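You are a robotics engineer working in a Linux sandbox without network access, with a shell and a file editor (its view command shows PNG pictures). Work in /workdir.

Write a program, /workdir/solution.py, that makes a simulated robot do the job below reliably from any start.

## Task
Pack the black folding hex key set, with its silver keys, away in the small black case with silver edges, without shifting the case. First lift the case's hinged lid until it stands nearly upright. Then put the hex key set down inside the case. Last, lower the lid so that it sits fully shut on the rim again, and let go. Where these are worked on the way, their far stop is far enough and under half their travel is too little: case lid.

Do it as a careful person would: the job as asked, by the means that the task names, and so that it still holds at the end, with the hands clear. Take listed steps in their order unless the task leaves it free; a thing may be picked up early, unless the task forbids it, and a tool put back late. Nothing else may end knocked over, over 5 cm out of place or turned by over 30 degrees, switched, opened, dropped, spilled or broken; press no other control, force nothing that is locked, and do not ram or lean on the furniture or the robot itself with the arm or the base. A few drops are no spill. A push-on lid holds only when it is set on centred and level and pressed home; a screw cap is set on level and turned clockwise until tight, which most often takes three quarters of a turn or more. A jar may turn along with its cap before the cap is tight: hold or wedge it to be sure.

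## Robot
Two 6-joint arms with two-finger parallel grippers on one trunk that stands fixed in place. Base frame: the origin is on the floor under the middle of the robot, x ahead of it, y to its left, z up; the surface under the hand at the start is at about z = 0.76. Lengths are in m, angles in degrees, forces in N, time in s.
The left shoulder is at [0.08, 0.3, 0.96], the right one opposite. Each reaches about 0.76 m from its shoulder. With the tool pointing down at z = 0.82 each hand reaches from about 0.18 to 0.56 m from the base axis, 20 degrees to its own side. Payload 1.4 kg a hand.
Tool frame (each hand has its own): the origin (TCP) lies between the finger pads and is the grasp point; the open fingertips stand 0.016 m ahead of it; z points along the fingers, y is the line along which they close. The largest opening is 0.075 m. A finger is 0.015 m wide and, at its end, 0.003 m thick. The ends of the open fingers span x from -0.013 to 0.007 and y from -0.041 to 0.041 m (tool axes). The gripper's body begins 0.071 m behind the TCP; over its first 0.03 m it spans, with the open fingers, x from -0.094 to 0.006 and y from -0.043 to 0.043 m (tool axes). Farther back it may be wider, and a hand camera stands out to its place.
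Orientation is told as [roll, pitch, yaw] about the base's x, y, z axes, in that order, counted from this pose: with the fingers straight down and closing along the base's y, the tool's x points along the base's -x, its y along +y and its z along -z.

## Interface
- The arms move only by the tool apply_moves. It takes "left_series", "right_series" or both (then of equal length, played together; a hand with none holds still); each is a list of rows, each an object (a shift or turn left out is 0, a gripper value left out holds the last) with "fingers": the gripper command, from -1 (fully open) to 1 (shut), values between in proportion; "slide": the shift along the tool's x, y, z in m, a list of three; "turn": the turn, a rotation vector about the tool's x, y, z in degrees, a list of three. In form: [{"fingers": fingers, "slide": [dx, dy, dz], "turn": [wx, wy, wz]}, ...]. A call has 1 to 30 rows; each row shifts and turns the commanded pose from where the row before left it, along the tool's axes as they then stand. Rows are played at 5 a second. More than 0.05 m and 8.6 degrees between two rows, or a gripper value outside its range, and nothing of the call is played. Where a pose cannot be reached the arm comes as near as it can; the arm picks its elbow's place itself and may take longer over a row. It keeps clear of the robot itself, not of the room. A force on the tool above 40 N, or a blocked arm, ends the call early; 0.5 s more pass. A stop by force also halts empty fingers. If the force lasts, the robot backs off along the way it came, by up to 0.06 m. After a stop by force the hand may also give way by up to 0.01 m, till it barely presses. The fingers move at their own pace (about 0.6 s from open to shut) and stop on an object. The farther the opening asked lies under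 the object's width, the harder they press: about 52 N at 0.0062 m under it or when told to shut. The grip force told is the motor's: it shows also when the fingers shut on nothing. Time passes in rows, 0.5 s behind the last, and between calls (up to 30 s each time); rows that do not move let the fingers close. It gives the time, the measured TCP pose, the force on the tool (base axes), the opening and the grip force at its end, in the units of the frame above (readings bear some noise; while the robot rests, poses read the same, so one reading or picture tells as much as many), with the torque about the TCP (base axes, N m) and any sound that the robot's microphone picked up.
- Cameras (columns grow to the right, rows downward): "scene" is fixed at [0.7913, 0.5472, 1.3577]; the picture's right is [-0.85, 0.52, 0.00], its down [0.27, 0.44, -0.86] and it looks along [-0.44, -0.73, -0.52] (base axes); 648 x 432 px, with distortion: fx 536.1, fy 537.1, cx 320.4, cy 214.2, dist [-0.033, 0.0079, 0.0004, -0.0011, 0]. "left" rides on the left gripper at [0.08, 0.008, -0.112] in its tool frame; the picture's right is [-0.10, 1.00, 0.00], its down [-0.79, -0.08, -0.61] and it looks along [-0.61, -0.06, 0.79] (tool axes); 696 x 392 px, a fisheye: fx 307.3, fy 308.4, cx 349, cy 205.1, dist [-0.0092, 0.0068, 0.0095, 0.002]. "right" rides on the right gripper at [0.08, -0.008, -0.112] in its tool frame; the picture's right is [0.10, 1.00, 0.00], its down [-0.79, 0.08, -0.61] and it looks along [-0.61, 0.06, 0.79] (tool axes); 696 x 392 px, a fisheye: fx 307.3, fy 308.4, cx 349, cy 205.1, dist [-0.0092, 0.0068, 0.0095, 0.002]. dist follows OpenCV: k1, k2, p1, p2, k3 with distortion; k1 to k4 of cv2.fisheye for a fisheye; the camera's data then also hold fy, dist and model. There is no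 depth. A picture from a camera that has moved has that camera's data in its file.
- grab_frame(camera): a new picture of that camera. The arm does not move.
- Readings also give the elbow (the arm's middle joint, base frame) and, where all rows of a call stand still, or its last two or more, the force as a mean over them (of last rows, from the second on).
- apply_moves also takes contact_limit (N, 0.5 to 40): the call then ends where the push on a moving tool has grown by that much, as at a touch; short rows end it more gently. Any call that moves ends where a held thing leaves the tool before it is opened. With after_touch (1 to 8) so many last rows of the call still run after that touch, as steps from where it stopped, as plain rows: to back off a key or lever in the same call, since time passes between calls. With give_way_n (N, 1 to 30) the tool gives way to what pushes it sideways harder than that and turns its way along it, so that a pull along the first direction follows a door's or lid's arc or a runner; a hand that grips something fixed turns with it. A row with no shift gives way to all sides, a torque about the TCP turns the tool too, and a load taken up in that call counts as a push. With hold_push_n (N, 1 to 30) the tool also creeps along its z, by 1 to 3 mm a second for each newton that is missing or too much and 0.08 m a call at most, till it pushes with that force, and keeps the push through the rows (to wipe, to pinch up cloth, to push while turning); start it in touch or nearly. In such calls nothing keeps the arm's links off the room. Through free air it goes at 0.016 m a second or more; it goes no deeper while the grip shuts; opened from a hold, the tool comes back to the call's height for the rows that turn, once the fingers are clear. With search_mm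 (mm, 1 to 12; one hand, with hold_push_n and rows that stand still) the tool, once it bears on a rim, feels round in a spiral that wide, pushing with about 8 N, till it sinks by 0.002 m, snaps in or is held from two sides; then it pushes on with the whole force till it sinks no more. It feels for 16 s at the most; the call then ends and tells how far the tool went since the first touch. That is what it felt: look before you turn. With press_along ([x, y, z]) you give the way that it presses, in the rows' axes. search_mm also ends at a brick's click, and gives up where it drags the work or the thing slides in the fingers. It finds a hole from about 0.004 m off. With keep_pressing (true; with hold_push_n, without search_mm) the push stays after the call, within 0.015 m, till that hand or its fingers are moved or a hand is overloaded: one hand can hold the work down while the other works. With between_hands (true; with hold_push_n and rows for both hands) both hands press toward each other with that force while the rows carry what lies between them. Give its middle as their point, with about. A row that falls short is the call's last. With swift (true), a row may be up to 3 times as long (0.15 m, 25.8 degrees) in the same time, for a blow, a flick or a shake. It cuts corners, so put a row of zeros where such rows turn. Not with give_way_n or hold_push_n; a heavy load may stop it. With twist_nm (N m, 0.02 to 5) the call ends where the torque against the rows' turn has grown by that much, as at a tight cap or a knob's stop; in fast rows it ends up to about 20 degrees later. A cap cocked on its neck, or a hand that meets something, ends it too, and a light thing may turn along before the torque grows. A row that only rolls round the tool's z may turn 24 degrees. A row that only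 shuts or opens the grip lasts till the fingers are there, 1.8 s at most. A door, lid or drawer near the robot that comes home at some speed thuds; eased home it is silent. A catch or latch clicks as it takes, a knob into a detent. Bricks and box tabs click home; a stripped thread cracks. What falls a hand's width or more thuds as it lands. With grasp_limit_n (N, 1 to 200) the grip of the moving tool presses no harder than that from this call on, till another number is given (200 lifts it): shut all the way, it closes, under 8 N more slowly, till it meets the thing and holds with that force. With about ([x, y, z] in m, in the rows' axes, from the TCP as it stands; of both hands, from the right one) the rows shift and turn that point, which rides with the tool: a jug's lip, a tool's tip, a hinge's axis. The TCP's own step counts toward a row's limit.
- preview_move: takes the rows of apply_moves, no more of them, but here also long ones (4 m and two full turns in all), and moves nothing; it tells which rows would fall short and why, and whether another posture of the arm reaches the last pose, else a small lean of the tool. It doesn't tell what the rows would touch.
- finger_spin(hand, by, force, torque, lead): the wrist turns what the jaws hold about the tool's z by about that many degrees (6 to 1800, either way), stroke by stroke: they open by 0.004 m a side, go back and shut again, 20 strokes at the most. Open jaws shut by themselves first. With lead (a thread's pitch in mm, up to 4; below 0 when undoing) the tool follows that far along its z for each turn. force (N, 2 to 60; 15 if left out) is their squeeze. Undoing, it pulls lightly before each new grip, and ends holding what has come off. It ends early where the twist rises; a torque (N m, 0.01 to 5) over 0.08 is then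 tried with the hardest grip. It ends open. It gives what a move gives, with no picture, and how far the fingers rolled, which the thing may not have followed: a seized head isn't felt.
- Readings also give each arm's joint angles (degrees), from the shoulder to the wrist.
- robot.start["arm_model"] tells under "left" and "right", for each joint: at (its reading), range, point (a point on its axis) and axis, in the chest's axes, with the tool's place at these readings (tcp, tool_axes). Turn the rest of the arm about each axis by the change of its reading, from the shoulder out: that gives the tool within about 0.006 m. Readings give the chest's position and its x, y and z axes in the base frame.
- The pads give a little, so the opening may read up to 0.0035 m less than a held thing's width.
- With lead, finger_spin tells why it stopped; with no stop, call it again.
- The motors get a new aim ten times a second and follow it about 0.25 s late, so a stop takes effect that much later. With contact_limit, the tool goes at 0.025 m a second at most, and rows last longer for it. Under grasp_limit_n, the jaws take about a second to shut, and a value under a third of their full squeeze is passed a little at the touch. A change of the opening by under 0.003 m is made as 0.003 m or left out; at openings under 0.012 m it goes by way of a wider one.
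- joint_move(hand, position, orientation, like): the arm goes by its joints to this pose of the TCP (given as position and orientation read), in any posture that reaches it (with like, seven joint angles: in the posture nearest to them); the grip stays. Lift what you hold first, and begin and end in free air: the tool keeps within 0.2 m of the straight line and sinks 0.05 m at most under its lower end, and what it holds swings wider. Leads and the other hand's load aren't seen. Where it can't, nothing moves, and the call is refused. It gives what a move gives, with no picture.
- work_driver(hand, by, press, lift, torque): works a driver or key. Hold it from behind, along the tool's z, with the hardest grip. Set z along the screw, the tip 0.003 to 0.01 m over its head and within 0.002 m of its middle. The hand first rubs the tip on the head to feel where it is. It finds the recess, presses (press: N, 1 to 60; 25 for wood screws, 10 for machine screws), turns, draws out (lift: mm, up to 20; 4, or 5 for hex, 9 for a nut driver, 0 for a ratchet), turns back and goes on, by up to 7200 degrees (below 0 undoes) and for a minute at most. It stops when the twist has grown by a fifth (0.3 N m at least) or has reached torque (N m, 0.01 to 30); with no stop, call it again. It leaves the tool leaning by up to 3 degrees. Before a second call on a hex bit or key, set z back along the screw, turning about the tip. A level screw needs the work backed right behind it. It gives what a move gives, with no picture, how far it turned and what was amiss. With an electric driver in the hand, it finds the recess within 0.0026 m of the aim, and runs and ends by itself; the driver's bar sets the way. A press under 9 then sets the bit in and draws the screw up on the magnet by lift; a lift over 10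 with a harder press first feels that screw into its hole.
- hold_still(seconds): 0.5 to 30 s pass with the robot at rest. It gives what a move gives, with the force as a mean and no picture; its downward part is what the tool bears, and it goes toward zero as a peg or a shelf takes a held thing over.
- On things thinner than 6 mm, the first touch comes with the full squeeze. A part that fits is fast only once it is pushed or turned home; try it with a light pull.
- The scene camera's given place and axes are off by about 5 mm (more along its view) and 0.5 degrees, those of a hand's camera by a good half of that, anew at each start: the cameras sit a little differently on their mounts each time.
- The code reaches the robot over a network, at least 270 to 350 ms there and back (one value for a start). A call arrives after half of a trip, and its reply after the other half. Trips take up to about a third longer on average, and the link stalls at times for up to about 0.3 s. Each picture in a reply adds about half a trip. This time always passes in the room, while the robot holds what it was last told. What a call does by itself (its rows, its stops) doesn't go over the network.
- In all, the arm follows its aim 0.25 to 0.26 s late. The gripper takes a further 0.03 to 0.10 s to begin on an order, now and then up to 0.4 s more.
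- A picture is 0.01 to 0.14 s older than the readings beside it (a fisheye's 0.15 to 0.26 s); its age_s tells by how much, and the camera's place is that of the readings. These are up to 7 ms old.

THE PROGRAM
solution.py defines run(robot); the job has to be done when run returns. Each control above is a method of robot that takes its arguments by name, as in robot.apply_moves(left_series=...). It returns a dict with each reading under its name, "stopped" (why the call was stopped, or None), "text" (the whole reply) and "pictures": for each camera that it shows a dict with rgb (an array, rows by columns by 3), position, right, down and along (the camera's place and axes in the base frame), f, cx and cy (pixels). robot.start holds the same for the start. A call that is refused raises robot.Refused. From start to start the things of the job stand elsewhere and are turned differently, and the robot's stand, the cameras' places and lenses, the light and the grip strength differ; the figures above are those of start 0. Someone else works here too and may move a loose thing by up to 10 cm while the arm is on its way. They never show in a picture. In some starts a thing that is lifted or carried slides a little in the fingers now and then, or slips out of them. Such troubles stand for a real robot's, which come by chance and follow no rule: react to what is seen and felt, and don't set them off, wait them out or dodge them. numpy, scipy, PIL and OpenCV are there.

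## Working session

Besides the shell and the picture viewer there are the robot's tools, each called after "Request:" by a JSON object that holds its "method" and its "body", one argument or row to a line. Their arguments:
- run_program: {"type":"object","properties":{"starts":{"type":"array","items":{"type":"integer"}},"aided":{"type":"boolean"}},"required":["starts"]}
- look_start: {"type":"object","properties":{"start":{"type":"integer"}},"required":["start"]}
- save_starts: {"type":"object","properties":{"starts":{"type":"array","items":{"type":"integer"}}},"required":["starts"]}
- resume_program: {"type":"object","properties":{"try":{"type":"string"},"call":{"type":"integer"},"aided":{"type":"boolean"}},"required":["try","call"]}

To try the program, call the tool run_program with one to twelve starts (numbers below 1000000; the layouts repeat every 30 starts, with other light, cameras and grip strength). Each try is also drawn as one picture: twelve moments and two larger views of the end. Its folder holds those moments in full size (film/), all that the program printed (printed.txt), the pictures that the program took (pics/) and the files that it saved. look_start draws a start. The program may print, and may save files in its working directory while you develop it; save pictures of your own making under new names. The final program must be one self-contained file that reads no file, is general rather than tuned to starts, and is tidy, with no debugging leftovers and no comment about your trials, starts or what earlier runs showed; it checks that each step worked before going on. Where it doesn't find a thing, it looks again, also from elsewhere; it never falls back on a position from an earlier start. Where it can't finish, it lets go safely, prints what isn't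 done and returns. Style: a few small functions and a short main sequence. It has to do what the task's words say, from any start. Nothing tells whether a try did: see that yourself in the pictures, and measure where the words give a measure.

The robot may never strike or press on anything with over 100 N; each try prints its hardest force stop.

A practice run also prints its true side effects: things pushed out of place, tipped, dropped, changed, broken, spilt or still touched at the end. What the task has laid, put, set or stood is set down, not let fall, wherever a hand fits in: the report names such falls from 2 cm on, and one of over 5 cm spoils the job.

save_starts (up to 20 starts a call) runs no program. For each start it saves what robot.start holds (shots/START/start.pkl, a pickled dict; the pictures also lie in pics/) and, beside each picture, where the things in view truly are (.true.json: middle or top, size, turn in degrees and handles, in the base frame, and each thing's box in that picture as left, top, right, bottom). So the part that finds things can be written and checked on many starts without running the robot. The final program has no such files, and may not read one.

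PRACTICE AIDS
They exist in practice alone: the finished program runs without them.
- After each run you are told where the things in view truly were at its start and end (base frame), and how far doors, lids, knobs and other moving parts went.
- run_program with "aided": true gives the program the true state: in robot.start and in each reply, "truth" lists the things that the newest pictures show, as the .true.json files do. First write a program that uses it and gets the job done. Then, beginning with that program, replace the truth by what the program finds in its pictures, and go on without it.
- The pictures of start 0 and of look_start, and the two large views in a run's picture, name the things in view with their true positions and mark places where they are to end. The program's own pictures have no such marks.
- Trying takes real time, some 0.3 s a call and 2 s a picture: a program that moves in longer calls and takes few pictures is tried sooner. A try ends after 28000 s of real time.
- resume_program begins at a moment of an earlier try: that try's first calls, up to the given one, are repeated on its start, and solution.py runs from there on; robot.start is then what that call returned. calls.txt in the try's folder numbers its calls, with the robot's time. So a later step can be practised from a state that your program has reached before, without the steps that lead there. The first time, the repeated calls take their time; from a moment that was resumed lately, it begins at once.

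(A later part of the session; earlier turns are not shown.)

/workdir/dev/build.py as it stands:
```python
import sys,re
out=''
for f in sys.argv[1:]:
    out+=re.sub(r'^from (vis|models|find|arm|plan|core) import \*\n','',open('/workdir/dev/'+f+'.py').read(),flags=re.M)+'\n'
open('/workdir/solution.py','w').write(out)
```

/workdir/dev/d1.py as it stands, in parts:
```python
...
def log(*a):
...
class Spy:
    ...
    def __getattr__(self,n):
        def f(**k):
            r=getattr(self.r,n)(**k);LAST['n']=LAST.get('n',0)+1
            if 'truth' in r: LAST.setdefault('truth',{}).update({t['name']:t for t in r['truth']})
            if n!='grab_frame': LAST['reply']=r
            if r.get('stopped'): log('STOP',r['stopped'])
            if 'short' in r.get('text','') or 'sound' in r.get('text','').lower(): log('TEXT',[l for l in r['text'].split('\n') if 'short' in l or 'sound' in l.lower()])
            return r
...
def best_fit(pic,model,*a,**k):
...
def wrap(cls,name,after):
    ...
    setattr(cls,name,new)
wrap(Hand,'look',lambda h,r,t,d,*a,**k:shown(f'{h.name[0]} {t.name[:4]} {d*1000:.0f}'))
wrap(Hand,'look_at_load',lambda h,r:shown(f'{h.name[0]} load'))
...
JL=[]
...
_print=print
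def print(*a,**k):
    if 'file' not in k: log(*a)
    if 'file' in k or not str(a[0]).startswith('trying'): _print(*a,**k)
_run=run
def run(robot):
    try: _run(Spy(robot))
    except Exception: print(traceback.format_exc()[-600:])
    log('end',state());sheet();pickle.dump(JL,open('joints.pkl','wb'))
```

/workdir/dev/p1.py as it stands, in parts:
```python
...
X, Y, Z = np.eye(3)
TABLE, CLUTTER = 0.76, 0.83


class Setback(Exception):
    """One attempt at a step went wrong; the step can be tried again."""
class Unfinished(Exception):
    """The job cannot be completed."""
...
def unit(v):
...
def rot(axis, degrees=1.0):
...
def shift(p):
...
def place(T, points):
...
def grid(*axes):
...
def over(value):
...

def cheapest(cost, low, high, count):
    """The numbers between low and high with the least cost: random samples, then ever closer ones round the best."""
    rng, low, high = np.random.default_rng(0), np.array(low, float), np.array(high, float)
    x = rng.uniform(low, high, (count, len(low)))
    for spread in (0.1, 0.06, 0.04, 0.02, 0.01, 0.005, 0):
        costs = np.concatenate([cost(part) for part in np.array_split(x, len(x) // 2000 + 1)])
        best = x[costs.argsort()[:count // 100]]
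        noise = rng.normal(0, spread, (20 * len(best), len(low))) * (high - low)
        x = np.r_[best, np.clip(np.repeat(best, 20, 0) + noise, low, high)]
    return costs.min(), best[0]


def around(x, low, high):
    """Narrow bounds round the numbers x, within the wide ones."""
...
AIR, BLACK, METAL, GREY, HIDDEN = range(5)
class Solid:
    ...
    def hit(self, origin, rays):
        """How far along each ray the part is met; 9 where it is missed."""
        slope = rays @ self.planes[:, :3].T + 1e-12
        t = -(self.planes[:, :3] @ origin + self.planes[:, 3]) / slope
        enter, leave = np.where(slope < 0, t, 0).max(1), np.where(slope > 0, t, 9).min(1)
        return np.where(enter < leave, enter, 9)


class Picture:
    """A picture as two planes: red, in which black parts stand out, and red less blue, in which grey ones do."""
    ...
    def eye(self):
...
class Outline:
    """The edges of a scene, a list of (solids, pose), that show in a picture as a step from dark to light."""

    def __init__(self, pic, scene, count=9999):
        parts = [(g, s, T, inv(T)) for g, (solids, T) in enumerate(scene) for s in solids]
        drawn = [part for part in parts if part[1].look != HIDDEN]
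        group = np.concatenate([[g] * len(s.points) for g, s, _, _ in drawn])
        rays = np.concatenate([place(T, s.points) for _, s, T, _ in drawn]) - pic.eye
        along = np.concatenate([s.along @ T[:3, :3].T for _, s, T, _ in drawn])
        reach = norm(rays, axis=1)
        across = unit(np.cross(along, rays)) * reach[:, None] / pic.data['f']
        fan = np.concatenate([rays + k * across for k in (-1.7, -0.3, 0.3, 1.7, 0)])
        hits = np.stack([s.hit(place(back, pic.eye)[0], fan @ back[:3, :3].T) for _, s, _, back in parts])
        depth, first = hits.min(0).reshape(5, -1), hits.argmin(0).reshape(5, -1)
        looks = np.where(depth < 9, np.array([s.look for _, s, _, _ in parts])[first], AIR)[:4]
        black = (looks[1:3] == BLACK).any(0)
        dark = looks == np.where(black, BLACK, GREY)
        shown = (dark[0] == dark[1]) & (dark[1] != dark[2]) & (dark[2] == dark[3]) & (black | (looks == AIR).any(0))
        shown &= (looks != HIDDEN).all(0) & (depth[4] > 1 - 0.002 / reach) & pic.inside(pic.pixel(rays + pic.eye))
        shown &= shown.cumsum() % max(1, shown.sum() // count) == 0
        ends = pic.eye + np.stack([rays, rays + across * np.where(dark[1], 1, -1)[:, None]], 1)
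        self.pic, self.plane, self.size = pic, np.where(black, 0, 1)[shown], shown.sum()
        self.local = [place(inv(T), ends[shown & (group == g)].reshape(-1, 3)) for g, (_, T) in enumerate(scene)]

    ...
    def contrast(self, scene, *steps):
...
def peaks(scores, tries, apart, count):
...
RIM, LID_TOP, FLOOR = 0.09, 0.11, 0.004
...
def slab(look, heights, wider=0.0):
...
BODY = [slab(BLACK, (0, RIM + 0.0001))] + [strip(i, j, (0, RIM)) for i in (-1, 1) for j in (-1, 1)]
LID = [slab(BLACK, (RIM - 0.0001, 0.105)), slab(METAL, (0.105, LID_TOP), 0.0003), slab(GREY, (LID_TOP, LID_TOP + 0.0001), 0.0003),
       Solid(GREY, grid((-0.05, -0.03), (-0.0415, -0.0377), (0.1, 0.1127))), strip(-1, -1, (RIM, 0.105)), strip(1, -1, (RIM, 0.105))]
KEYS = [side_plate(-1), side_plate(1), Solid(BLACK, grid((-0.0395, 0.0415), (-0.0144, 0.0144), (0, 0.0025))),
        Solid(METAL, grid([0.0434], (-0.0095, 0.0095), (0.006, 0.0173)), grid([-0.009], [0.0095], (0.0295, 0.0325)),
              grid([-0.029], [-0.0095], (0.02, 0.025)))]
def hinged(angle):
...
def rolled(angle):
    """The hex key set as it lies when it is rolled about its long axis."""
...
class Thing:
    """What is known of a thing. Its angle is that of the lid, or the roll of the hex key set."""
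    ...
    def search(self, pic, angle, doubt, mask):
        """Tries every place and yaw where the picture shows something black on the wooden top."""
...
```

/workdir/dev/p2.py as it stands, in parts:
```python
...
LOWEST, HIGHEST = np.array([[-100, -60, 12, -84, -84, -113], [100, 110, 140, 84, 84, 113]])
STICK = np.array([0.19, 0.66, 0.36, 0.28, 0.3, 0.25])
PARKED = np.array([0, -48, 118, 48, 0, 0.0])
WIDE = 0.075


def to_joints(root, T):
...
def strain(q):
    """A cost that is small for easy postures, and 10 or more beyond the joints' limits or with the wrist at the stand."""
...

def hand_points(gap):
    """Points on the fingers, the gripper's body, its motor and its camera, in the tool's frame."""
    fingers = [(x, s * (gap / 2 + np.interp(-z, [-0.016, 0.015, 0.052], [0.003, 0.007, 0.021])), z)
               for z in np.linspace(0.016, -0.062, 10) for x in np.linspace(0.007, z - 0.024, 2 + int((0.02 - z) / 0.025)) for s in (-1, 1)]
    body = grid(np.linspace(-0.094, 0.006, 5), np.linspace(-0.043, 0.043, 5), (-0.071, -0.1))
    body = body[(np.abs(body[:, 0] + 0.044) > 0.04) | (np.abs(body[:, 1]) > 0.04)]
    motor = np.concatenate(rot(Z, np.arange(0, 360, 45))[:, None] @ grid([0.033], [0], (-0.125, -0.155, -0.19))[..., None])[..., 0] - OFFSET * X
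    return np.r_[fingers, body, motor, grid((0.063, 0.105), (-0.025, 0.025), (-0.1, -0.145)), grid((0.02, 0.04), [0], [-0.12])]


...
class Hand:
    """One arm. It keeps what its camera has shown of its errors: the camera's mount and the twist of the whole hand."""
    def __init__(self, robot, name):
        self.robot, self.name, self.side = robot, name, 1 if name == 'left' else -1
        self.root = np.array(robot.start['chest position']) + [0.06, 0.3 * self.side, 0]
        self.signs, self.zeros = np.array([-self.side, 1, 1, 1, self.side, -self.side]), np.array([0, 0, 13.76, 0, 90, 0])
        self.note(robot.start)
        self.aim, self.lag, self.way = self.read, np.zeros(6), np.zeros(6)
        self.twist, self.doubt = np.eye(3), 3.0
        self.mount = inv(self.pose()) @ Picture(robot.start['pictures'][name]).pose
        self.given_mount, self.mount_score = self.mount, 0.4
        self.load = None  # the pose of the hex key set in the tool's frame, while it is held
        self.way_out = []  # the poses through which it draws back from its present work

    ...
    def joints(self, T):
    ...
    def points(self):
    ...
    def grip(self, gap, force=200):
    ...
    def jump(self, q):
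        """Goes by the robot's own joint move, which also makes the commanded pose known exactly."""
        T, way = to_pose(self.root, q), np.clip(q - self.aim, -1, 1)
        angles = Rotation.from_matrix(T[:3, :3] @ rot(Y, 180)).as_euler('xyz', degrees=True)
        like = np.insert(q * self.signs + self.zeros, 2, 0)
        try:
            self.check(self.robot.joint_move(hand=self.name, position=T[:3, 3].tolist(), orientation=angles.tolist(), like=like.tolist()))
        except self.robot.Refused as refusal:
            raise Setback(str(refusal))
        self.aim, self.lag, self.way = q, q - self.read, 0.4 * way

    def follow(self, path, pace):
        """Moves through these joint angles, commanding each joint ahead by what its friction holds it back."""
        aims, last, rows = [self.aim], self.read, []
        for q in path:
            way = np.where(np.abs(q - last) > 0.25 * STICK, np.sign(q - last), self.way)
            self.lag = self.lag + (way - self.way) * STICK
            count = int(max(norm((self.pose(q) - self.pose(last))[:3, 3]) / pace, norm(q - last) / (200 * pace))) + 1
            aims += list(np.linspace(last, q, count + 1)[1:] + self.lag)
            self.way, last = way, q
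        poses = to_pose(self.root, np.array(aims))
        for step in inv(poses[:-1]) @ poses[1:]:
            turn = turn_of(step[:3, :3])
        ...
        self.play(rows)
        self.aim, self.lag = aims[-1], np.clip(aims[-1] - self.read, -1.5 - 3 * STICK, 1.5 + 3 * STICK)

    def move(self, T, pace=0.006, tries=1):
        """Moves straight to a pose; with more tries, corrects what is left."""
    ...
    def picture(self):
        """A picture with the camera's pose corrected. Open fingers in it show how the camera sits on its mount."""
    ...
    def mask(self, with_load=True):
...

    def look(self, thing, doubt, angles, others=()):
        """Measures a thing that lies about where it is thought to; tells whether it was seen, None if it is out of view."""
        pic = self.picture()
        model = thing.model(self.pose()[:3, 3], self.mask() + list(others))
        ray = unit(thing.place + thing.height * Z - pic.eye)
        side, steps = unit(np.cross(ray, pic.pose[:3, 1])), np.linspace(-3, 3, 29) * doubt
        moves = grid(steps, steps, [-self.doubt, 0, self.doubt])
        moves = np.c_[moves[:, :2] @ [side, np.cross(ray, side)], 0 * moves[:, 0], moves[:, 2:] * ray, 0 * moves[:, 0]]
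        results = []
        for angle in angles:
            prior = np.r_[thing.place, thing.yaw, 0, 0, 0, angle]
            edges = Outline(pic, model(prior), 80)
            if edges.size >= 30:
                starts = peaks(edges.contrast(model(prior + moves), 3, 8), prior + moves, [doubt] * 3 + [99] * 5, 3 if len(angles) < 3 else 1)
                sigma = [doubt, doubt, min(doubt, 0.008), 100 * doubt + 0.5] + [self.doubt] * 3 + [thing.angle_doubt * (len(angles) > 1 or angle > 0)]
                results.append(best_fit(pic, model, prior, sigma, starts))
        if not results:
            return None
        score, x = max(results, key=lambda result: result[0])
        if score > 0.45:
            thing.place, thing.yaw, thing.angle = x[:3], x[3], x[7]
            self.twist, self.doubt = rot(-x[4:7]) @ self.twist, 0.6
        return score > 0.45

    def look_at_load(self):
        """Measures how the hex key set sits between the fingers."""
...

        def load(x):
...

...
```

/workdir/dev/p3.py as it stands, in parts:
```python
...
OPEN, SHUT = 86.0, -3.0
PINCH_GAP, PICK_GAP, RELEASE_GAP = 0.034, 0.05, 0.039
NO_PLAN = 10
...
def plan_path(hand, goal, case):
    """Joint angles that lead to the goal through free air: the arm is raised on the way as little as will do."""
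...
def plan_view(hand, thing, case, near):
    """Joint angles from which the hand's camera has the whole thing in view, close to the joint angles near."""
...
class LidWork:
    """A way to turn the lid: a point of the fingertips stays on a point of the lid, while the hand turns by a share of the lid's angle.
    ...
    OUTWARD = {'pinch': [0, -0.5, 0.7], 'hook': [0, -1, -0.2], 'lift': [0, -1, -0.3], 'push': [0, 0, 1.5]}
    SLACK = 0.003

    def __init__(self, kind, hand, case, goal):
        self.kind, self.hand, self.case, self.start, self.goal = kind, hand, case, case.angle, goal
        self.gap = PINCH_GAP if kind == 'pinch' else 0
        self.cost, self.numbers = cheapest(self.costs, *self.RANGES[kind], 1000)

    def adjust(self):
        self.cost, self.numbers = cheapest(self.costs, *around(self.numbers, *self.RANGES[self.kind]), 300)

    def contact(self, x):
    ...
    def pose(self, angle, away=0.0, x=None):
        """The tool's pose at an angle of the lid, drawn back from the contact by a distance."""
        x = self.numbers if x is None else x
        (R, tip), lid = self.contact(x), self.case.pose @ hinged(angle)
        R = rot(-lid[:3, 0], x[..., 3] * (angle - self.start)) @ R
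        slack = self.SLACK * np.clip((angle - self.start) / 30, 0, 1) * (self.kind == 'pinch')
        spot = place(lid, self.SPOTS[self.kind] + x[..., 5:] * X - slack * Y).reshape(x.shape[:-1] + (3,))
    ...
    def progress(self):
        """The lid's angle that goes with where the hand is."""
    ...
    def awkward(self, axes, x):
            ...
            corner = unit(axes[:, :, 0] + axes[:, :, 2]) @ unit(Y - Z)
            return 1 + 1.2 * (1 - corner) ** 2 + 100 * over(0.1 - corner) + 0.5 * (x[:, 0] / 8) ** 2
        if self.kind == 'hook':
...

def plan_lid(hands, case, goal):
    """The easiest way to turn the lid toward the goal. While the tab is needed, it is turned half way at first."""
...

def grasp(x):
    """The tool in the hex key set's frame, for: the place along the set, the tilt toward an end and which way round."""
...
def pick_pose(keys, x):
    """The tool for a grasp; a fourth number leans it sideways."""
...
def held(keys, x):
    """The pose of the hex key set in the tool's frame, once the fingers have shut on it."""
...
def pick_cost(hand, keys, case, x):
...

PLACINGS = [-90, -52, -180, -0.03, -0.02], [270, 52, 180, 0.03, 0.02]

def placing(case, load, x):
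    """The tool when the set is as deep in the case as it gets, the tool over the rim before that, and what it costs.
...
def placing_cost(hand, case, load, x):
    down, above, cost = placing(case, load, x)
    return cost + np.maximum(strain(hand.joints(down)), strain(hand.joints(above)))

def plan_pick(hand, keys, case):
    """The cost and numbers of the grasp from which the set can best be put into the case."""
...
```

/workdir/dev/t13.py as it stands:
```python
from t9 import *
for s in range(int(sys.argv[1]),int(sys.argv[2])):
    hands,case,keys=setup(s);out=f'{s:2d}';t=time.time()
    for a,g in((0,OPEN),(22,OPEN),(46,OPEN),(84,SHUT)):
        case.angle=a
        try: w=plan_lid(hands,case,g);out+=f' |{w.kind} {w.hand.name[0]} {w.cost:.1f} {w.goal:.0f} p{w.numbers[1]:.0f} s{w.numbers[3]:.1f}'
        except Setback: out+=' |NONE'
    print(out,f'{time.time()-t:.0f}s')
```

```bash
cd /workdir/dev; mkdir -p old; cp p1.py p2.py p3.py p4.py d1.py old/; python3 - <<'E'
import re
def sub(f,a,b):
    s=open(f).read(); assert s.count(a)==1,(f,a,s.count(a)); open(f,'w').write(s.replace(a,b))
# p1
sub('p1.py',"TABLE, CLUTTER = 0.76, 0.83\n","TABLE, CLUTTER = 0.76, 0.83\nRANDOM = np.random.default_rng(0)\n")
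sub('p1.py',"""    rng, low, high = np.random.default_rng(0), np.array(low, float), np.array(high, float)
    x = rng.uniform(""","""    low, high = np.array(low, float), np.array(high, float)
    x = RANDOM.uniform(""")
sub('p1.py',"noise = rng.normal","noise = RANDOM.normal")
sub('p1.py','''        """How far along each ray the part is met; 9 where it is missed."""
        slope = rays @ self.planes[:, :3].T + 1e-12
        t = -(self.planes[:, :3] @ origin + self.planes[:, 3]) / slope
        enter, leave = np.where(slope < 0, t, 0).max(1), np.where(slope > 0, t, 9).min(1)
        return np.where(enter < leave, enter, 9)
''','''        """How far along each ray the part is met (9 where it is missed), and how squarely."""
        slope = rays @ self.planes[:, :3].T + 1e-12
        t = -(self.planes[:, :3] @ origin + self.planes[:, 3]) / slope
        enter, leave = np.where(slope < 0, t, 0), np.where(slope > 0, t, 9).min(1)
        face = np.arange(len(rays)), enter.argmax(1)
        return np.where(enter[face] < leave, enter[face], 9), -slope[face] / norm(rays, axis=1)
''')
sub('p1.py','''    """The edges of a scene, a list of (solids, pose), that show in a picture as a step from dark to light."""
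''','''    """The edges of a scene, a list of (solids, pose), that show in a picture as a step from dark to light.

    Black faces count unless they are seen so flat that they mirror; grey ones count against the wooden top.
    """
''')
sub('p1.py','''        hits = np.stack([s.hit(place(back, pic.eye)[0], fan @ back[:3, :3].T) for _, s, _, back in parts])
        depth, first = hits.min(0).reshape(5, -1), hits.argmin(0).reshape(5, -1)
''','''        hits = np.array([s.hit(place(back, pic.eye)[0], fan @ back[:3, :3].T) for _, s, _, back in parts])
        first = hits[:, 0].argmin(0)
        (depth, square), first = hits[first, :, np.arange(len(fan))].T.reshape(2, 5, -1), first.reshape(5, -1)
        behind = pic.eye + rays * (TABLE - pic.eye[2]) / np.minimum(rays[:, 2:], -1e-6)
''')
sub('p1.py','''        shown = (dark[0] == dark[1]) & (dark[1] != dark[2]) & (dark[2] == dark[3]) & (black | (looks == AIR).any(0))
''','''        shown = (dark[0] == dark[1]) & (dark[1] != dark[2]) & (dark[2] == dark[3])
        shown &= np.where(black, np.where(dark[1], square[0], square[3]) > 0.2, (looks == AIR).any(0) & on_top(behind))
''')
sub('p1.py','''def cheapest(''','''def on_top(points):
    return (np.abs(points[..., :2] - [0.525, 0]) < [0.325, 0.45]).all(-1)


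def cheapest(''')
# p2
sub('p2.py',"STICK = np.array([0.19, 0.66, 0.36, 0.28, 0.3, 0.25])\n","")
sub('p2.py','''def hand_points(gap):''','''def stick(q):
    """By how many degrees friction holds each joint back; the shoulder's grows as the arm reaches out."""
    return np.array([0.19, 0.4 + 0.8 * abs(np.sin(np.radians(q[1]))), 0.4, 0.28, 0.3, 0.25])


def hand_points(gap):''')
sub('p2.py',"way = np.where(np.abs(q - last) > 0.25 * STICK,","way = np.where(np.abs(q - last) > 0.25 * stick(q),")
sub('p2.py',"(way - self.way) * STICK","(way - self.way) * stick(q)")
sub('p2.py',"np.clip(aims[-1] - self.read, -1.5 - 3 * STICK, 1.5 + 3 * STICK)","np.clip(aims[-1] - self.read, -1.5 - 2.5 * stick(last), 1.5 + 2.5 * stick(last))")
sub('p2.py','''        except self.robot.Refused as refusal:
            raise Setback(str(refusal))
        self.aim, self.lag, self.way = q, q - self.read, 0.4 * way
''','''            self.aim, self.lag, self.way = q, q - self.read, 0.4 * way
        except self.robot.Refused:
            self.follow([q], 0.02)
''')
sub('p2.py','''        """Goes by the robot's own joint move, which also makes the commanded pose known exactly."""''',
'''        """Goes by the robot's own joint move, which also makes the commanded pose known exactly; else by rows."""''')
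s=open('p2.py').read()
a=s.index('    def look(self');b=s.index('    def look_at_load')
s=s[:a]+'''    def look(self, thing, doubt, angles, others=()):
        """Measures a thing that lies about where it is thought to; gives the fit's score, None if it is out of view."""
        pic = self.picture()
        model = thing.model(self.pose()[:3, 3], self.mask() + list(others))
        ray = thing.place + thing.height * Z - pic.eye
        side, steps = unit(np.cross(ray, pic.pose[:3, 1])), np.linspace(-3, 3, 37) * (doubt + norm(ray) * self.doubt / 100)
        moves = grid(steps, steps, [-self.doubt, 0, self.doubt])
        moves = np.c_[moves[:, :2] @ [side, np.cross(unit(ray), side)], 0 * moves[:, 0], moves[:, 2:] * unit(ray), 0 * moves[:, 0]]
        results = []
        for angle in angles:
            prior = np.r_[thing.place, thing.yaw, 0, 0, 0, angle]
            edges = Outline(pic, model(prior), 80)
            if edges.size >= 30:
                starts = peaks(edges.contrast(model(prior + moves), 3, 8), prior + moves, [doubt] * 3 + [99] * 5, 3)
                sigma = [doubt, doubt, min(doubt, 0.008), 100 * doubt + 0.5] + [self.doubt] * 3 + [thing.angle_doubt * (len(angles) > 1 or angle > 0)]
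                results.append(best_fit(pic, model, prior, sigma, starts))
        if not results:
            return None
        score, x = max(results, key=lambda result: result[0])
        if score > SEEN:
            thing.place, thing.yaw, thing.angle = x[:3], x[3], x[7]
            self.twist, self.doubt = rot(-x[4:7]) @ self.twist, 0.6
        return score

'''+s[b:]
s=s.replace("WIDE = 0.075\n","WIDE = 0.075\nSEEN = 0.47  # the least score of a fit that is believed\n")
open('p2.py','w').write(s)
# p3
sub('p3.py','''    SLACK = 0.003

    def __init__(self, kind, hand, case, goal):
        self.kind, self.hand, self.case, self.start, self.goal = kind, hand, case, case.angle, goal
        self.gap = PINCH_GAP if kind == 'pinch' else 0
        self.cost, self.numbers = cheapest(self.costs, *self.RANGES[kind], 1000)

    def adjust(self):
        self.cost, self.numbers = cheapest(self.costs, *around(self.numbers, *self.RANGES[self.kind]), 300)
''','''
    def __init__(self, kind, hand, case, start, goal):
        self.kind, self.hand, self.case, self.start, self.goal = kind, hand, case, start, goal
        self.gap = PINCH_GAP if kind == 'pinch' else 0
        self.cost, self.numbers = cheapest(self.costs, *self.RANGES[kind], 1000)

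    def adjust(self):
        """Fits the plan to the newest measure of the case."""
        self.start = self.case.angle
        self.cost, self.numbers = cheapest(self.costs, *around(self.numbers, *self.RANGES[self.kind]), 300)
''')
sub('p3.py','''        """The tool's pose at an angle of the lid, drawn back from the contact by a distance."""''',
'''        """The tool's pose at an angle of the lid, drawn back from the contact by a distance.

        A pinched tab is led a little outside its arc: pushing it toward the hinge would tip the light case.
        """''')
sub('p3.py',"slack = self.SLACK * np.clip((angle - self.start) / 30, 0, 1) * (self.kind == 'pinch')","slack = 0.004 * np.sin(np.radians(angle)) * min(abs(angle - self.start) / 6, 1) * (self.kind == 'pinch')")
sub('p3.py',"return 1 + 1.2 * (1 - corner) ** 2","return 1 + (self.goal > 60) + 1.2 * (1 - corner) ** 2")
s=open('p3.py').read()
a=s.index('def plan_lid');b=s.index('def grasp(x)')
s=s[:a]+'''def plan_lid(hands, case, goal, tried):
    """The first stroke of the easiest way to turn the lid to the goal in one or two; ways tried again and again give place."""
    def strokes(start, end):
        suits = {'pinch': end > 20, 'hook': start < end < 60, 'lift': 15 < start < end, 'push': end < start}
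        return [LidWork(kind, hand, case, start, end) for kind in suits if suits[kind] for hand in hands]

    half = 0.55 * goal + 0.45 * case.angle
    rest = min(work.cost for work in strokes(half, goal)) + 0.5
    works = [work for work in strokes(case.angle, goal) + strokes(case.angle, half) if work.cost < NO_PLAN]
    if not works:
        raise Setback('the lid is out of reach')
    return min(works, key=lambda work: work.cost + rest * (work.goal != goal) + over(tried.count((work.kind, work.hand)) - 1))


'''+s[b:]
s=s.replace("return cost + np.maximum(strain(hand.joints(down)), strain(hand.joints(above)))","return cost + np.maximum(strain(hand.joints(down)), strain(hand.joints(HOVER @ above)))")
s=s.replace("PLACINGS = [","HOVER = shift(0.015 * Z)\nPLACINGS = [")
open('p3.py','w').write(s)
E
cat > p4.py <<'E'
# ---------------------------------------------------------------- the job

LID_ANGLES = [0, 12, 25, 40, 55, 70, 84]
ROLLS = [0, 90, -90, 180]


class Bench:
    """The two hands and the two things, with the ways to get about and to look for them."""

    def __init__(self, robot):
        self.robot, self.hands = robot, [Hand(robot, name) for name in ('left', 'right')]
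        self.case = Thing('case', lambda T, a: [(BODY, T), (LID, T @ hinged(a))], 0.135, 0.055, 5)
        self.keys = Thing('hex key set', lambda T, a: [(KEYS, T @ rolled(a))], 0.05, 0.01, 0)
        self.tried, self.alarms = [], 0  # in the present step: the strokes begun, and the close looks that failed

    def travel(self, hand, goal):
        """Takes a hand to joint angles, once the other one is out of the way."""
        for mover, q in [(other, PARKED) for other in self.hands if other is not hand] + [(hand, goal)]:
            if norm(mover.aim - q) > 0.1:
                for corner in [q] if self.case.place is None else plan_path(mover, q, self.case):
                    mover.jump(corner)

    def park(self):
        self.travel(self.hands[1], PARKED)

    def hiding(self, thing):
        """What stands in the way of a look at a thing."""
        if thing is self.case:
            return []
        return [([slab(HIDDEN, (0, RIM), 0.004)], self.case.pose), ([slab(HIDDEN, (RIM, LID_TOP), 0.004)], self.case.pose @ hinged(self.case.angle))]

    def views(self):
        """Pictures to search, with their doubt and mask: of the whole scene, then of the hands' cameras from several places."""
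        self.park()
        yield Picture(self.robot.grab_frame(camera='scene')['pictures']['scene']), 0.5, []
        for shoulder, elbow, pitch in ((-5, 95, 45), (20, 65, 50)):
            for heading in (45, 20):
                for hand in self.hands:
                    self.travel(hand, np.array([-hand.side * heading, shoulder, elbow, pitch, 0, 0]))
                    yield hand.picture(), hand.doubt, hand.mask()

    def spot(self, thing, pic, doubt, mask):
        """Searches one picture for a thing."""
        score, x = max((thing.search(pic, angle, doubt, mask + self.hiding(thing)) for angle in thing.angles), key=lambda result: result[0])
        if score < (0.55 if thing is self.case else 0.68):
            return False
        thing.place, thing.yaw, thing.angle = x[:3], x[3], x[7]
        return True

    def find(self, thing):
        if not any(self.spot(thing, *view) for view in self.views()):
            raise Setback(f'the {thing.name} was not found')

    def survey(self, hand, thing, near=None):
        """Measures a thing with a hand's camera; if it has gone from its place, finds it anew and has the step start again."""
        self.travel(hand, plan_view(hand, thing, self.case, hand.read if near is None else near))
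        if (hand.look(thing, 0.012, thing.angles, self.hiding(thing)) or 0) < SEEN:
            self.find(thing)
            raise Setback(f'the {thing.name} was not where it had been')

    def confirm(self, hand, thing):
        """Measures a thing once more from close by. Less is asked of such a look each time that it has sent the hand back."""
        score = hand.look(thing, 0.003, [thing.angle], self.hiding(thing))
        if score is not None and score < SEEN - 0.12 * self.alarms:
            self.alarms += 1
            raise Setback(f'the {thing.name} was not clearly seen from close by')

    def recover(self):
        """Notes a lost load, frees the fingers and draws the hands back from their work."""
        for hand in self.hands:
            if hand.load is not None and hand.gap < 0.012:
                hand.load, self.keys.angles = None, ROLLS
            if hand.load is None and 0.012 < hand.gap < PINCH_GAP:
                hand.grip(PINCH_GAP)
            while hand.way_out:
                hand.move(hand.way_out.pop(), 0.01)


def find_things(bench):
    for thing in bench.case, bench.keys:
        if thing.place is None:
            bench.find(thing)
    return True


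def swing(work):
    """Carries the lid along its arc in steps, each one aimed a little beyond where the hand has got to."""
    case, hand = work.case, work.hand
    for _ in range(int(abs(work.goal - case.angle) / 6) + 5):
        angle = case.angle + np.clip(work.goal - case.angle, -6, 6)
        hand.way_out = [work.pose(angle, 0.035)]
        hand.move(work.pose(angle), 0.003)
        case.angle = over(work.progress())
        if abs(work.goal - case.angle) < 1.5:
            return


def turn_lid(bench, goal, tolerance):
    """Turns the lid toward the goal in one stroke; tells whether it is then seen to be there."""
    case = bench.case
    work = plan_lid(bench.hands, case, goal, bench.tried)
    hand = work.hand
    bench.tried.append((work.kind, hand))
    hand.grip(WIDE)
    bench.survey(hand, case, hand.joints(work.pose(case.angle)))
    if abs(case.angle - work.start) > 10:
        return abs(case.angle - over(goal)) < tolerance
    work = LidWork(work.kind, hand, case, case.angle, work.goal)
    if work.cost > NO_PLAN:
        raise Setback('the lid is out of reach')
    hand.grip(work.gap)
    bench.travel(hand, hand.joints(work.pose(case.angle, 0.04)))
    hand.way_out = [hand.pose()]
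    for away in (0.025, 0.013):
        hand.move(work.pose(case.angle, away))
        bench.confirm(hand, case)
        work.adjust()
    hand.move(work.pose(case.angle, 0.007), 0.004, tries=2)
    hand.move(work.pose(case.angle, -0.001), 0.003)
    case.angles = LID_ANGLES
    if work.kind == 'pinch':
        hand.grip(0, force=12)
        if not 0.016 < hand.gap < 0.024:
            raise Setback('the fingers missed the tab')
    swing(work)
    bench.recover()
    bench.survey(hand, case)
    return abs(case.angle - over(goal)) < tolerance


def pick_keys(bench):
    """Takes the hex key set up with the hand and the grasp that suit the case best."""
    case, keys = bench.case, bench.keys
    find_things(bench)
    (_, x), hand = min(((plan_pick(hand, keys, case), hand) for hand in bench.hands), key=lambda plan: plan[0][0])
    hand.grip(WIDE)
    bench.survey(hand, keys, hand.joints(pick_pose(keys, x)))
    _, x = plan_pick(hand, keys, case)
    if pick_cost(hand, keys, case, x[None])[0] > NO_PLAN:
        raise Setback('the hex key set is out of reach')
    hand.grip(PICK_GAP)
    bench.travel(hand, hand.joints(shift(0.05 * Z) @ pick_pose(keys, x)))
    hand.way_out = [hand.pose()]
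    for height in (0.04, 0.025):
        hand.move(shift(height * Z) @ pick_pose(keys, x), tries=2)
        bench.confirm(hand, keys)
    hand.move(pick_pose(keys, x), 0.004, tries=2)
    hand.grip(0, force=40)
    if not 0.015 < hand.gap < 0.036:
        raise Setback('the fingers missed the hex key set')
    hand.load, hand.taken_at, keys.place = held(keys, x), hand.pose(), None
    bench.recover()
    return hand


def put_keys(bench):
    """Lowers the hex key set into the case and lets go; tells whether it is then gone from the top."""
    case = bench.case
    hand = next((hand for hand in bench.hands if hand.load is not None), None) or pick_keys(bench)

    def plan(bounds):
        hand.look_at_load()
        x = cheapest(lambda x: placing_cost(hand, case, hand.load, x), *bounds, 10000)[1]
        down, above, _ = placing(case, hand.load, x[None])
        if strain(hand.joints(np.r_[down, above])).max() > NO_PLAN:
            raise Setback('the case is out of reach')
        return x, down[0], above[0]

    x, down, above = plan(PLACINGS)
    bench.survey(hand, case, hand.joints(above))
    x, down, above = plan(PLACINGS)
    bench.travel(hand, hand.joints(HOVER @ above))
    for pose in HOVER, np.eye(4):
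        hand.move(pose @ above, tries=2)
        bench.confirm(hand, case)
        x, down, above = plan(around(x, *PLACINGS))
    hand.move(above, 0.004, tries=2)
    hand.way_out = [HOVER @ above]
    hand.move(down, 0.004)
    hand.grip(RELEASE_GAP)
    hand.load, bench.keys.angles = None, ROLLS
    bench.recover()
    return not bench.spot(bench.keys, *next(bench.views()))


def attempt(bench, task, step, *arguments):
    """Repeats a step until it has been seen to work."""
    bench.tried, bench.alarms = [], 0
    for _ in range(8):
        try:
            bench.recover()
            if step(bench, *arguments):
                return
        except Setback as setback:
            print(f'{task}: {setback}')
    raise Unfinished(task)


def clear_hands(bench):
    """Sets what is still held down where it was taken from, and parks both hands."""
    for hand in bench.hands:
        if hand.load is not None:
            hand.way_out = [shift(0.05 * Z) @ hand.taken_at]
            bench.travel(hand, hand.joints(hand.way_out[0]))
            hand.move(hand.taken_at, 0.004)
            hand.grip(PICK_GAP)
            hand.load = None
            bench.recover()
    bench.park()
    return True


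STEPS = [('finding the things', find_things), ('opening the lid', turn_lid, OPEN, 6),
         ('putting the hex key set in', put_keys), ('shutting the lid', turn_lid, SHUT, 2.5)]


def run(robot):
    bench = Bench(robot)
    try:
        for step in STEPS:
            attempt(bench, *step)
    except Unfinished as task:
        print('not done:', task)
    attempt(bench, 'clearing the hands', clear_hands)
E
python3 - <<'E'
s=open('/workdir/dev/d1.py').read()
s=s.replace("""wrap(Hand,'look',""","""LOOKS=[];_look=Hand.look
def _keep(h,t,d,angles,others=()):
    rec=dict(hand={k:np.copy(v) if isinstance(v,np.ndarray) else v for k,v in vars(h).items() if k not in('robot','way_out')},thing=(t.name,t.place.copy(),t.yaw,t.angle),doubt=d,angles=list(angles),others=[T for _,T in others])
    r=_look(h,t,d,angles,others);rec.update(n=LAST['n'],data={k:v for k,v in LAST['pic'].items() if k!='rgb'},truth=dict(LAST.get('truth',{})),score=r,after=(t.place.copy(),t.yaw,t.angle));LOOKS.append(rec);return r
Hand.look=_keep
wrap(Hand,'look',""")
s=s.replace("            if n!='grab_frame': LAST['reply']=r\n","            if n!='grab_frame': LAST['reply']=r\n            else: LAST['pic']=r['pictures'][k['camera']]\n")
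s=s.replace("            r=getattr(self.r,n)(**k);","            try: r=getattr(self.r,n)(**k)\n            except self.Refused as e: LAST['n']=LAST.get('n',0)+1;log('REFUSED',n,e);raise\n            ")
s=s.replace("    if 'file' not in k: log(*a)\n    if 'file' in k or not str(a[0]).startswith('trying'): _print(*a,**k)","    if 'file' not in k: log('SAY',*a)\n    if 'file' in k or 'not done' in str(a[0]) or 'Trace' in str(a[0]) or 'File' in str(a[0]): _print(*a,**k)")
s=s.replace("pickle.dump(JL,open('joints.pkl','wb'))","pickle.dump(JL,open('joints.pkl','wb'));pickle.dump(LOOKS,open('looks.pkl','wb'))")
open('/workdir/dev/d1.py','w').write(s)
s=open('/workdir/dev/t13.py').read().replace("plan_lid(hands,case,g)","plan_lid(hands,case,g,[])").replace("((0,OPEN),(22,OPEN),(46,OPEN),(84,SHUT))","((0,OPEN),(46,OPEN),(85,SHUT))")
open('/workdir/dev/t13.py','w').write(s)
E
cat t10.py; export OMP_NUM_THREADS=1 OPENBLAS_NUM_THREADS=1; (python3 t13.py 0 15 > /tmp/a.txt &  python3 t13.py 15 30 > /tmp/b.txt; wait); cat /tmp/a.txt /tmp/b.txt
```

```text
from t9 import *
for s in range(int(sys.argv[1]),int(sys.argv[2])):
    d,T=load(s);pic=Picture(d['pictures']['scene']);out=f'{s:2d}'
    case=Thing('case',lambda T,a:[(BODY,T),(LID,T@hinged(a))],0.135,0.055,5);keys=Thing('keys',lambda T,a:[(KEYS,T@rolled(a))],0.05,0.01,0)
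    others=[]
    for t,n in((case,'instrument case'),(keys,'folding hex key set')):
        t0=time.time();q,x=t.search(pic,0,0.5,others)
        c=T[n]['centre']
        out+=f" | {c[0]:.2f},{c[1]:.2f},{T[n]['yaw']:.0f} q{q:.2f} e{(x[:2]-c[:2])*1000} {(x[3]-T[n]['yaw']+180)%360-180:.0f} {time.time()-t0:.0f}s"
        if t is case: others=[([slab(HIDDEN,(0,LID_TOP),0.002)],frame(rot(Z,x[3]),x[:3]))]
    print(out,flush=True)
 0 |pinch l 1.5 47 p60 s-0.0 |lift l 0.0 86 p5 s-0.0 |push r 0.3 -3 p16 s0.4 13s
 1 |pinch r 1.5 47 p-23 s0.1 |lift l 0.1 86 p-3 s0.0 |push r 0.0 -3 p60 s0.1 13s
 2 |pinch r 2.3 47 p-61 s0.1 |lift r 0.4 86 p-4 s-0.2 |push l 0.0 -3 p38 s-0.0 14s
 3 |pinch r 1.6 47 p60 s0.0 |lift l 0.0 86 p-1 s0.1 |pinch r 1.6 37 p48 s-0.0 13s
 4 |pinch l 1.5 47 p60 s0.0 |lift l 0.0 86 p9 s0.0 |push r 0.4 -3 p13 s0.5 13s
 5 |pinch r 1.5 47 p-21 s0.0 |lift r 0.3 86 p14 s0.1 |push l 0.0 -3 p57 s-0.0 13s
 6 |pinch l 1.5 47 p60 s0.0 |lift l 0.0 86 p2 s-0.0 |push r 0.2 -3 p38 s0.2 13s
 7 |pinch r 1.5 47 p60 s-0.1 |lift r 0.0 86 p4 s0.0 |push l 1.0 -3 p21 s0.7 13s
 8 |pinch l 6.4 86 p-84 s-0.1 |pinch l 3.1 86 p-80 s0.0 |push l 0.0 -3 p34 s-0.0 13s
 9 |pinch r 3.1 86 p-38 s0.2 |lift r 2.4 86 p-3 s0.5 |push r 0.0 -3 p42 s0.0 13s
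10 |pinch r 3.1 86 p-40 s0.1 |pinch l 3.0 86 p-69 s-0.0 |push r 0.0 -3 p39 s-0.0 13s
11 |pinch l 2.2 47 p67 s-0.3 |lift l 0.0 86 p-3 s0.0 |push r 0.5 -3 p11 s0.4 13s
12 |pinch l 1.5 47 p60 s-0.0 |lift l 0.0 86 p12 s-0.0 |push r 0.1 -3 p49 s0.1 13s
13 |pinch r 1.6 47 p60 s0.0 |lift r 0.0 86 p4 s0.0 |push l 0.1 -3 p31 s0.1 13s
14 |pinch r 1.6 47 p60 s-0.2 |lift r 0.0 86 p6 s0.0 |pinch l 1.8 37 p61 s-0.0 13s
15 |hook l 3.4 47 p13 s0.1 |lift l 0.1 86 p-6 s0.1 |push l 0.1 -3 p23 s0.3 13s
16 |pinch r 1.6 47 p47 s0.0 |lift l 0.1 86 p10 s0.1 |push l 0.2 -3 p27 s0.2 13s
17 |pinch l 1.5 47 p60 s-0.0 |lift l 0.0 86 p2 s-0.0 |pinch l 2.2 37 p77 s-0.1 14s
18 |pinch l 1.6 47 p-39 s-0.0 |lift r 0.7 86 p-3 s0.2 |push l 0.0 -3 p55 s-0.0 14s
19 |pinch l 1.8 47 p-57 s0.0 |lift r 0.2 86 p-6 s0.1 |push l 0.0 -3 p43 s-0.0 13s
20 |pinch l 3.3 86 p-55 s0.0 |lift r 2.2 86 p-7 s0.5 |push l 0.0 -3 p47 s-0.0 13s
21 |pinch l 1.5 47 p60 s0.0 |lift l 0.0 86 p10 s-0.1 |push r 0.1 -3 p46 s0.2 13s
22 |pinch l 1.5 47 p60 s-0.0 |lift l 0.0 86 p11 s0.0 |push r 0.1 -3 p54 s0.1 13s
23 |pinch l 4.3 86 p-69 s-0.0 |pinch l 3.0 86 p-66 s0.0 |push l 0.0 -3 p38 s-0.1 13s
24 |hook l 3.4 47 p12 s0.1 |lift l 0.1 86 p-6 s0.1 |push r 0.0 -3 p32 s0.0 13s
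25 |pinch r 3.5 86 p-60 s0.0 |pinch r 3.0 86 p-64 s0.0 |push l 0.0 -3 p45 s-0.0 13s
26 |pinch r 1.6 47 p-38 s-0.0 |lift l 0.1 86 p-3 s0.0 |push r 0.0 -3 p36 s0.0 13s
27 |pinch r 1.7 47 p-50 s-0.0 |lift l 0.2 86 p-6 s-0.0 |push r 0.0 -3 p53 s0.0 13s
28 |pinch l 2.0 47 p-60 s0.0 |lift r 0.4 86 p-5 s0.1 |push l 0.0 -3 p38 s-0.0 13s
29 |pinch r 1.5 47 p-22 s0.0 |lift r 0.6 86 p15 s0.1 |push l 0.0 -3 p49 s-0.0 13s
```

```bash
cd /workdir/dev; python3 - <<'E'
s=open('p2.py').read()
s=s.replace("        self.load = None  # the pose of the hex key set in the tool's frame, while it is held\n","        self.load, self.taken_at = None, None  # while the hex key set is held: its pose in the tool's frame, and the tool's at the pick\n")
open('p2.py','w').write(s)
E
export OMP_NUM_THREADS=1 OPENBLAS_NUM_THREADS=1; (python3 t10.py 0 15 > /tmp/a.txt &  python3 t10.py 15 30 > /tmp/b.txt; wait); cat /tmp/a.txt /tmp/b.txt | awk -F'|' '{split($2,a," ");split($3,b," "); printf "%s%s %s; ", $1,a[2],b[2]}'; cd ..; python3 dev/build.py p1 p2 p3 p4 d1; python3 -c "import ast;ast.parse(open('solution.py').read())"
```

```text
 0 q0.75 q0.91;  1 q0.80 q0.90;  2 q0.68 q0.77;  3 q0.94 q0.82;  4 q0.77 q0.86;  5 q0.95 q0.90;  6 q0.48 q0.92;  7 q0.89 q0.93;  8 q0.94 q0.89;  9 q0.74 q0.88; 10 q0.94 q0.84; 11 q0.95 q0.90; 12 q0.77 q0.87; 13 q0.96 q0.81; 14 q0.97 q0.93; 15 q0.88 q0.91; 16 q0.94 q0.88; 17 q0.98 q0.95; 18 q0.90 q0.90; 19 q0.95 q0.92; 20 q0.74 q0.87; 21 q0.94 q0.93; 22 q0.75 q0.78; 23 q0.97 q0.90; 24 q0.83 q0.87; 25 q0.95 q0.90; 26 q0.88 q0.89; 27 q0.95 q0.84; 28 q0.77 q0.89; 29 q0.89 q0.51; 
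```

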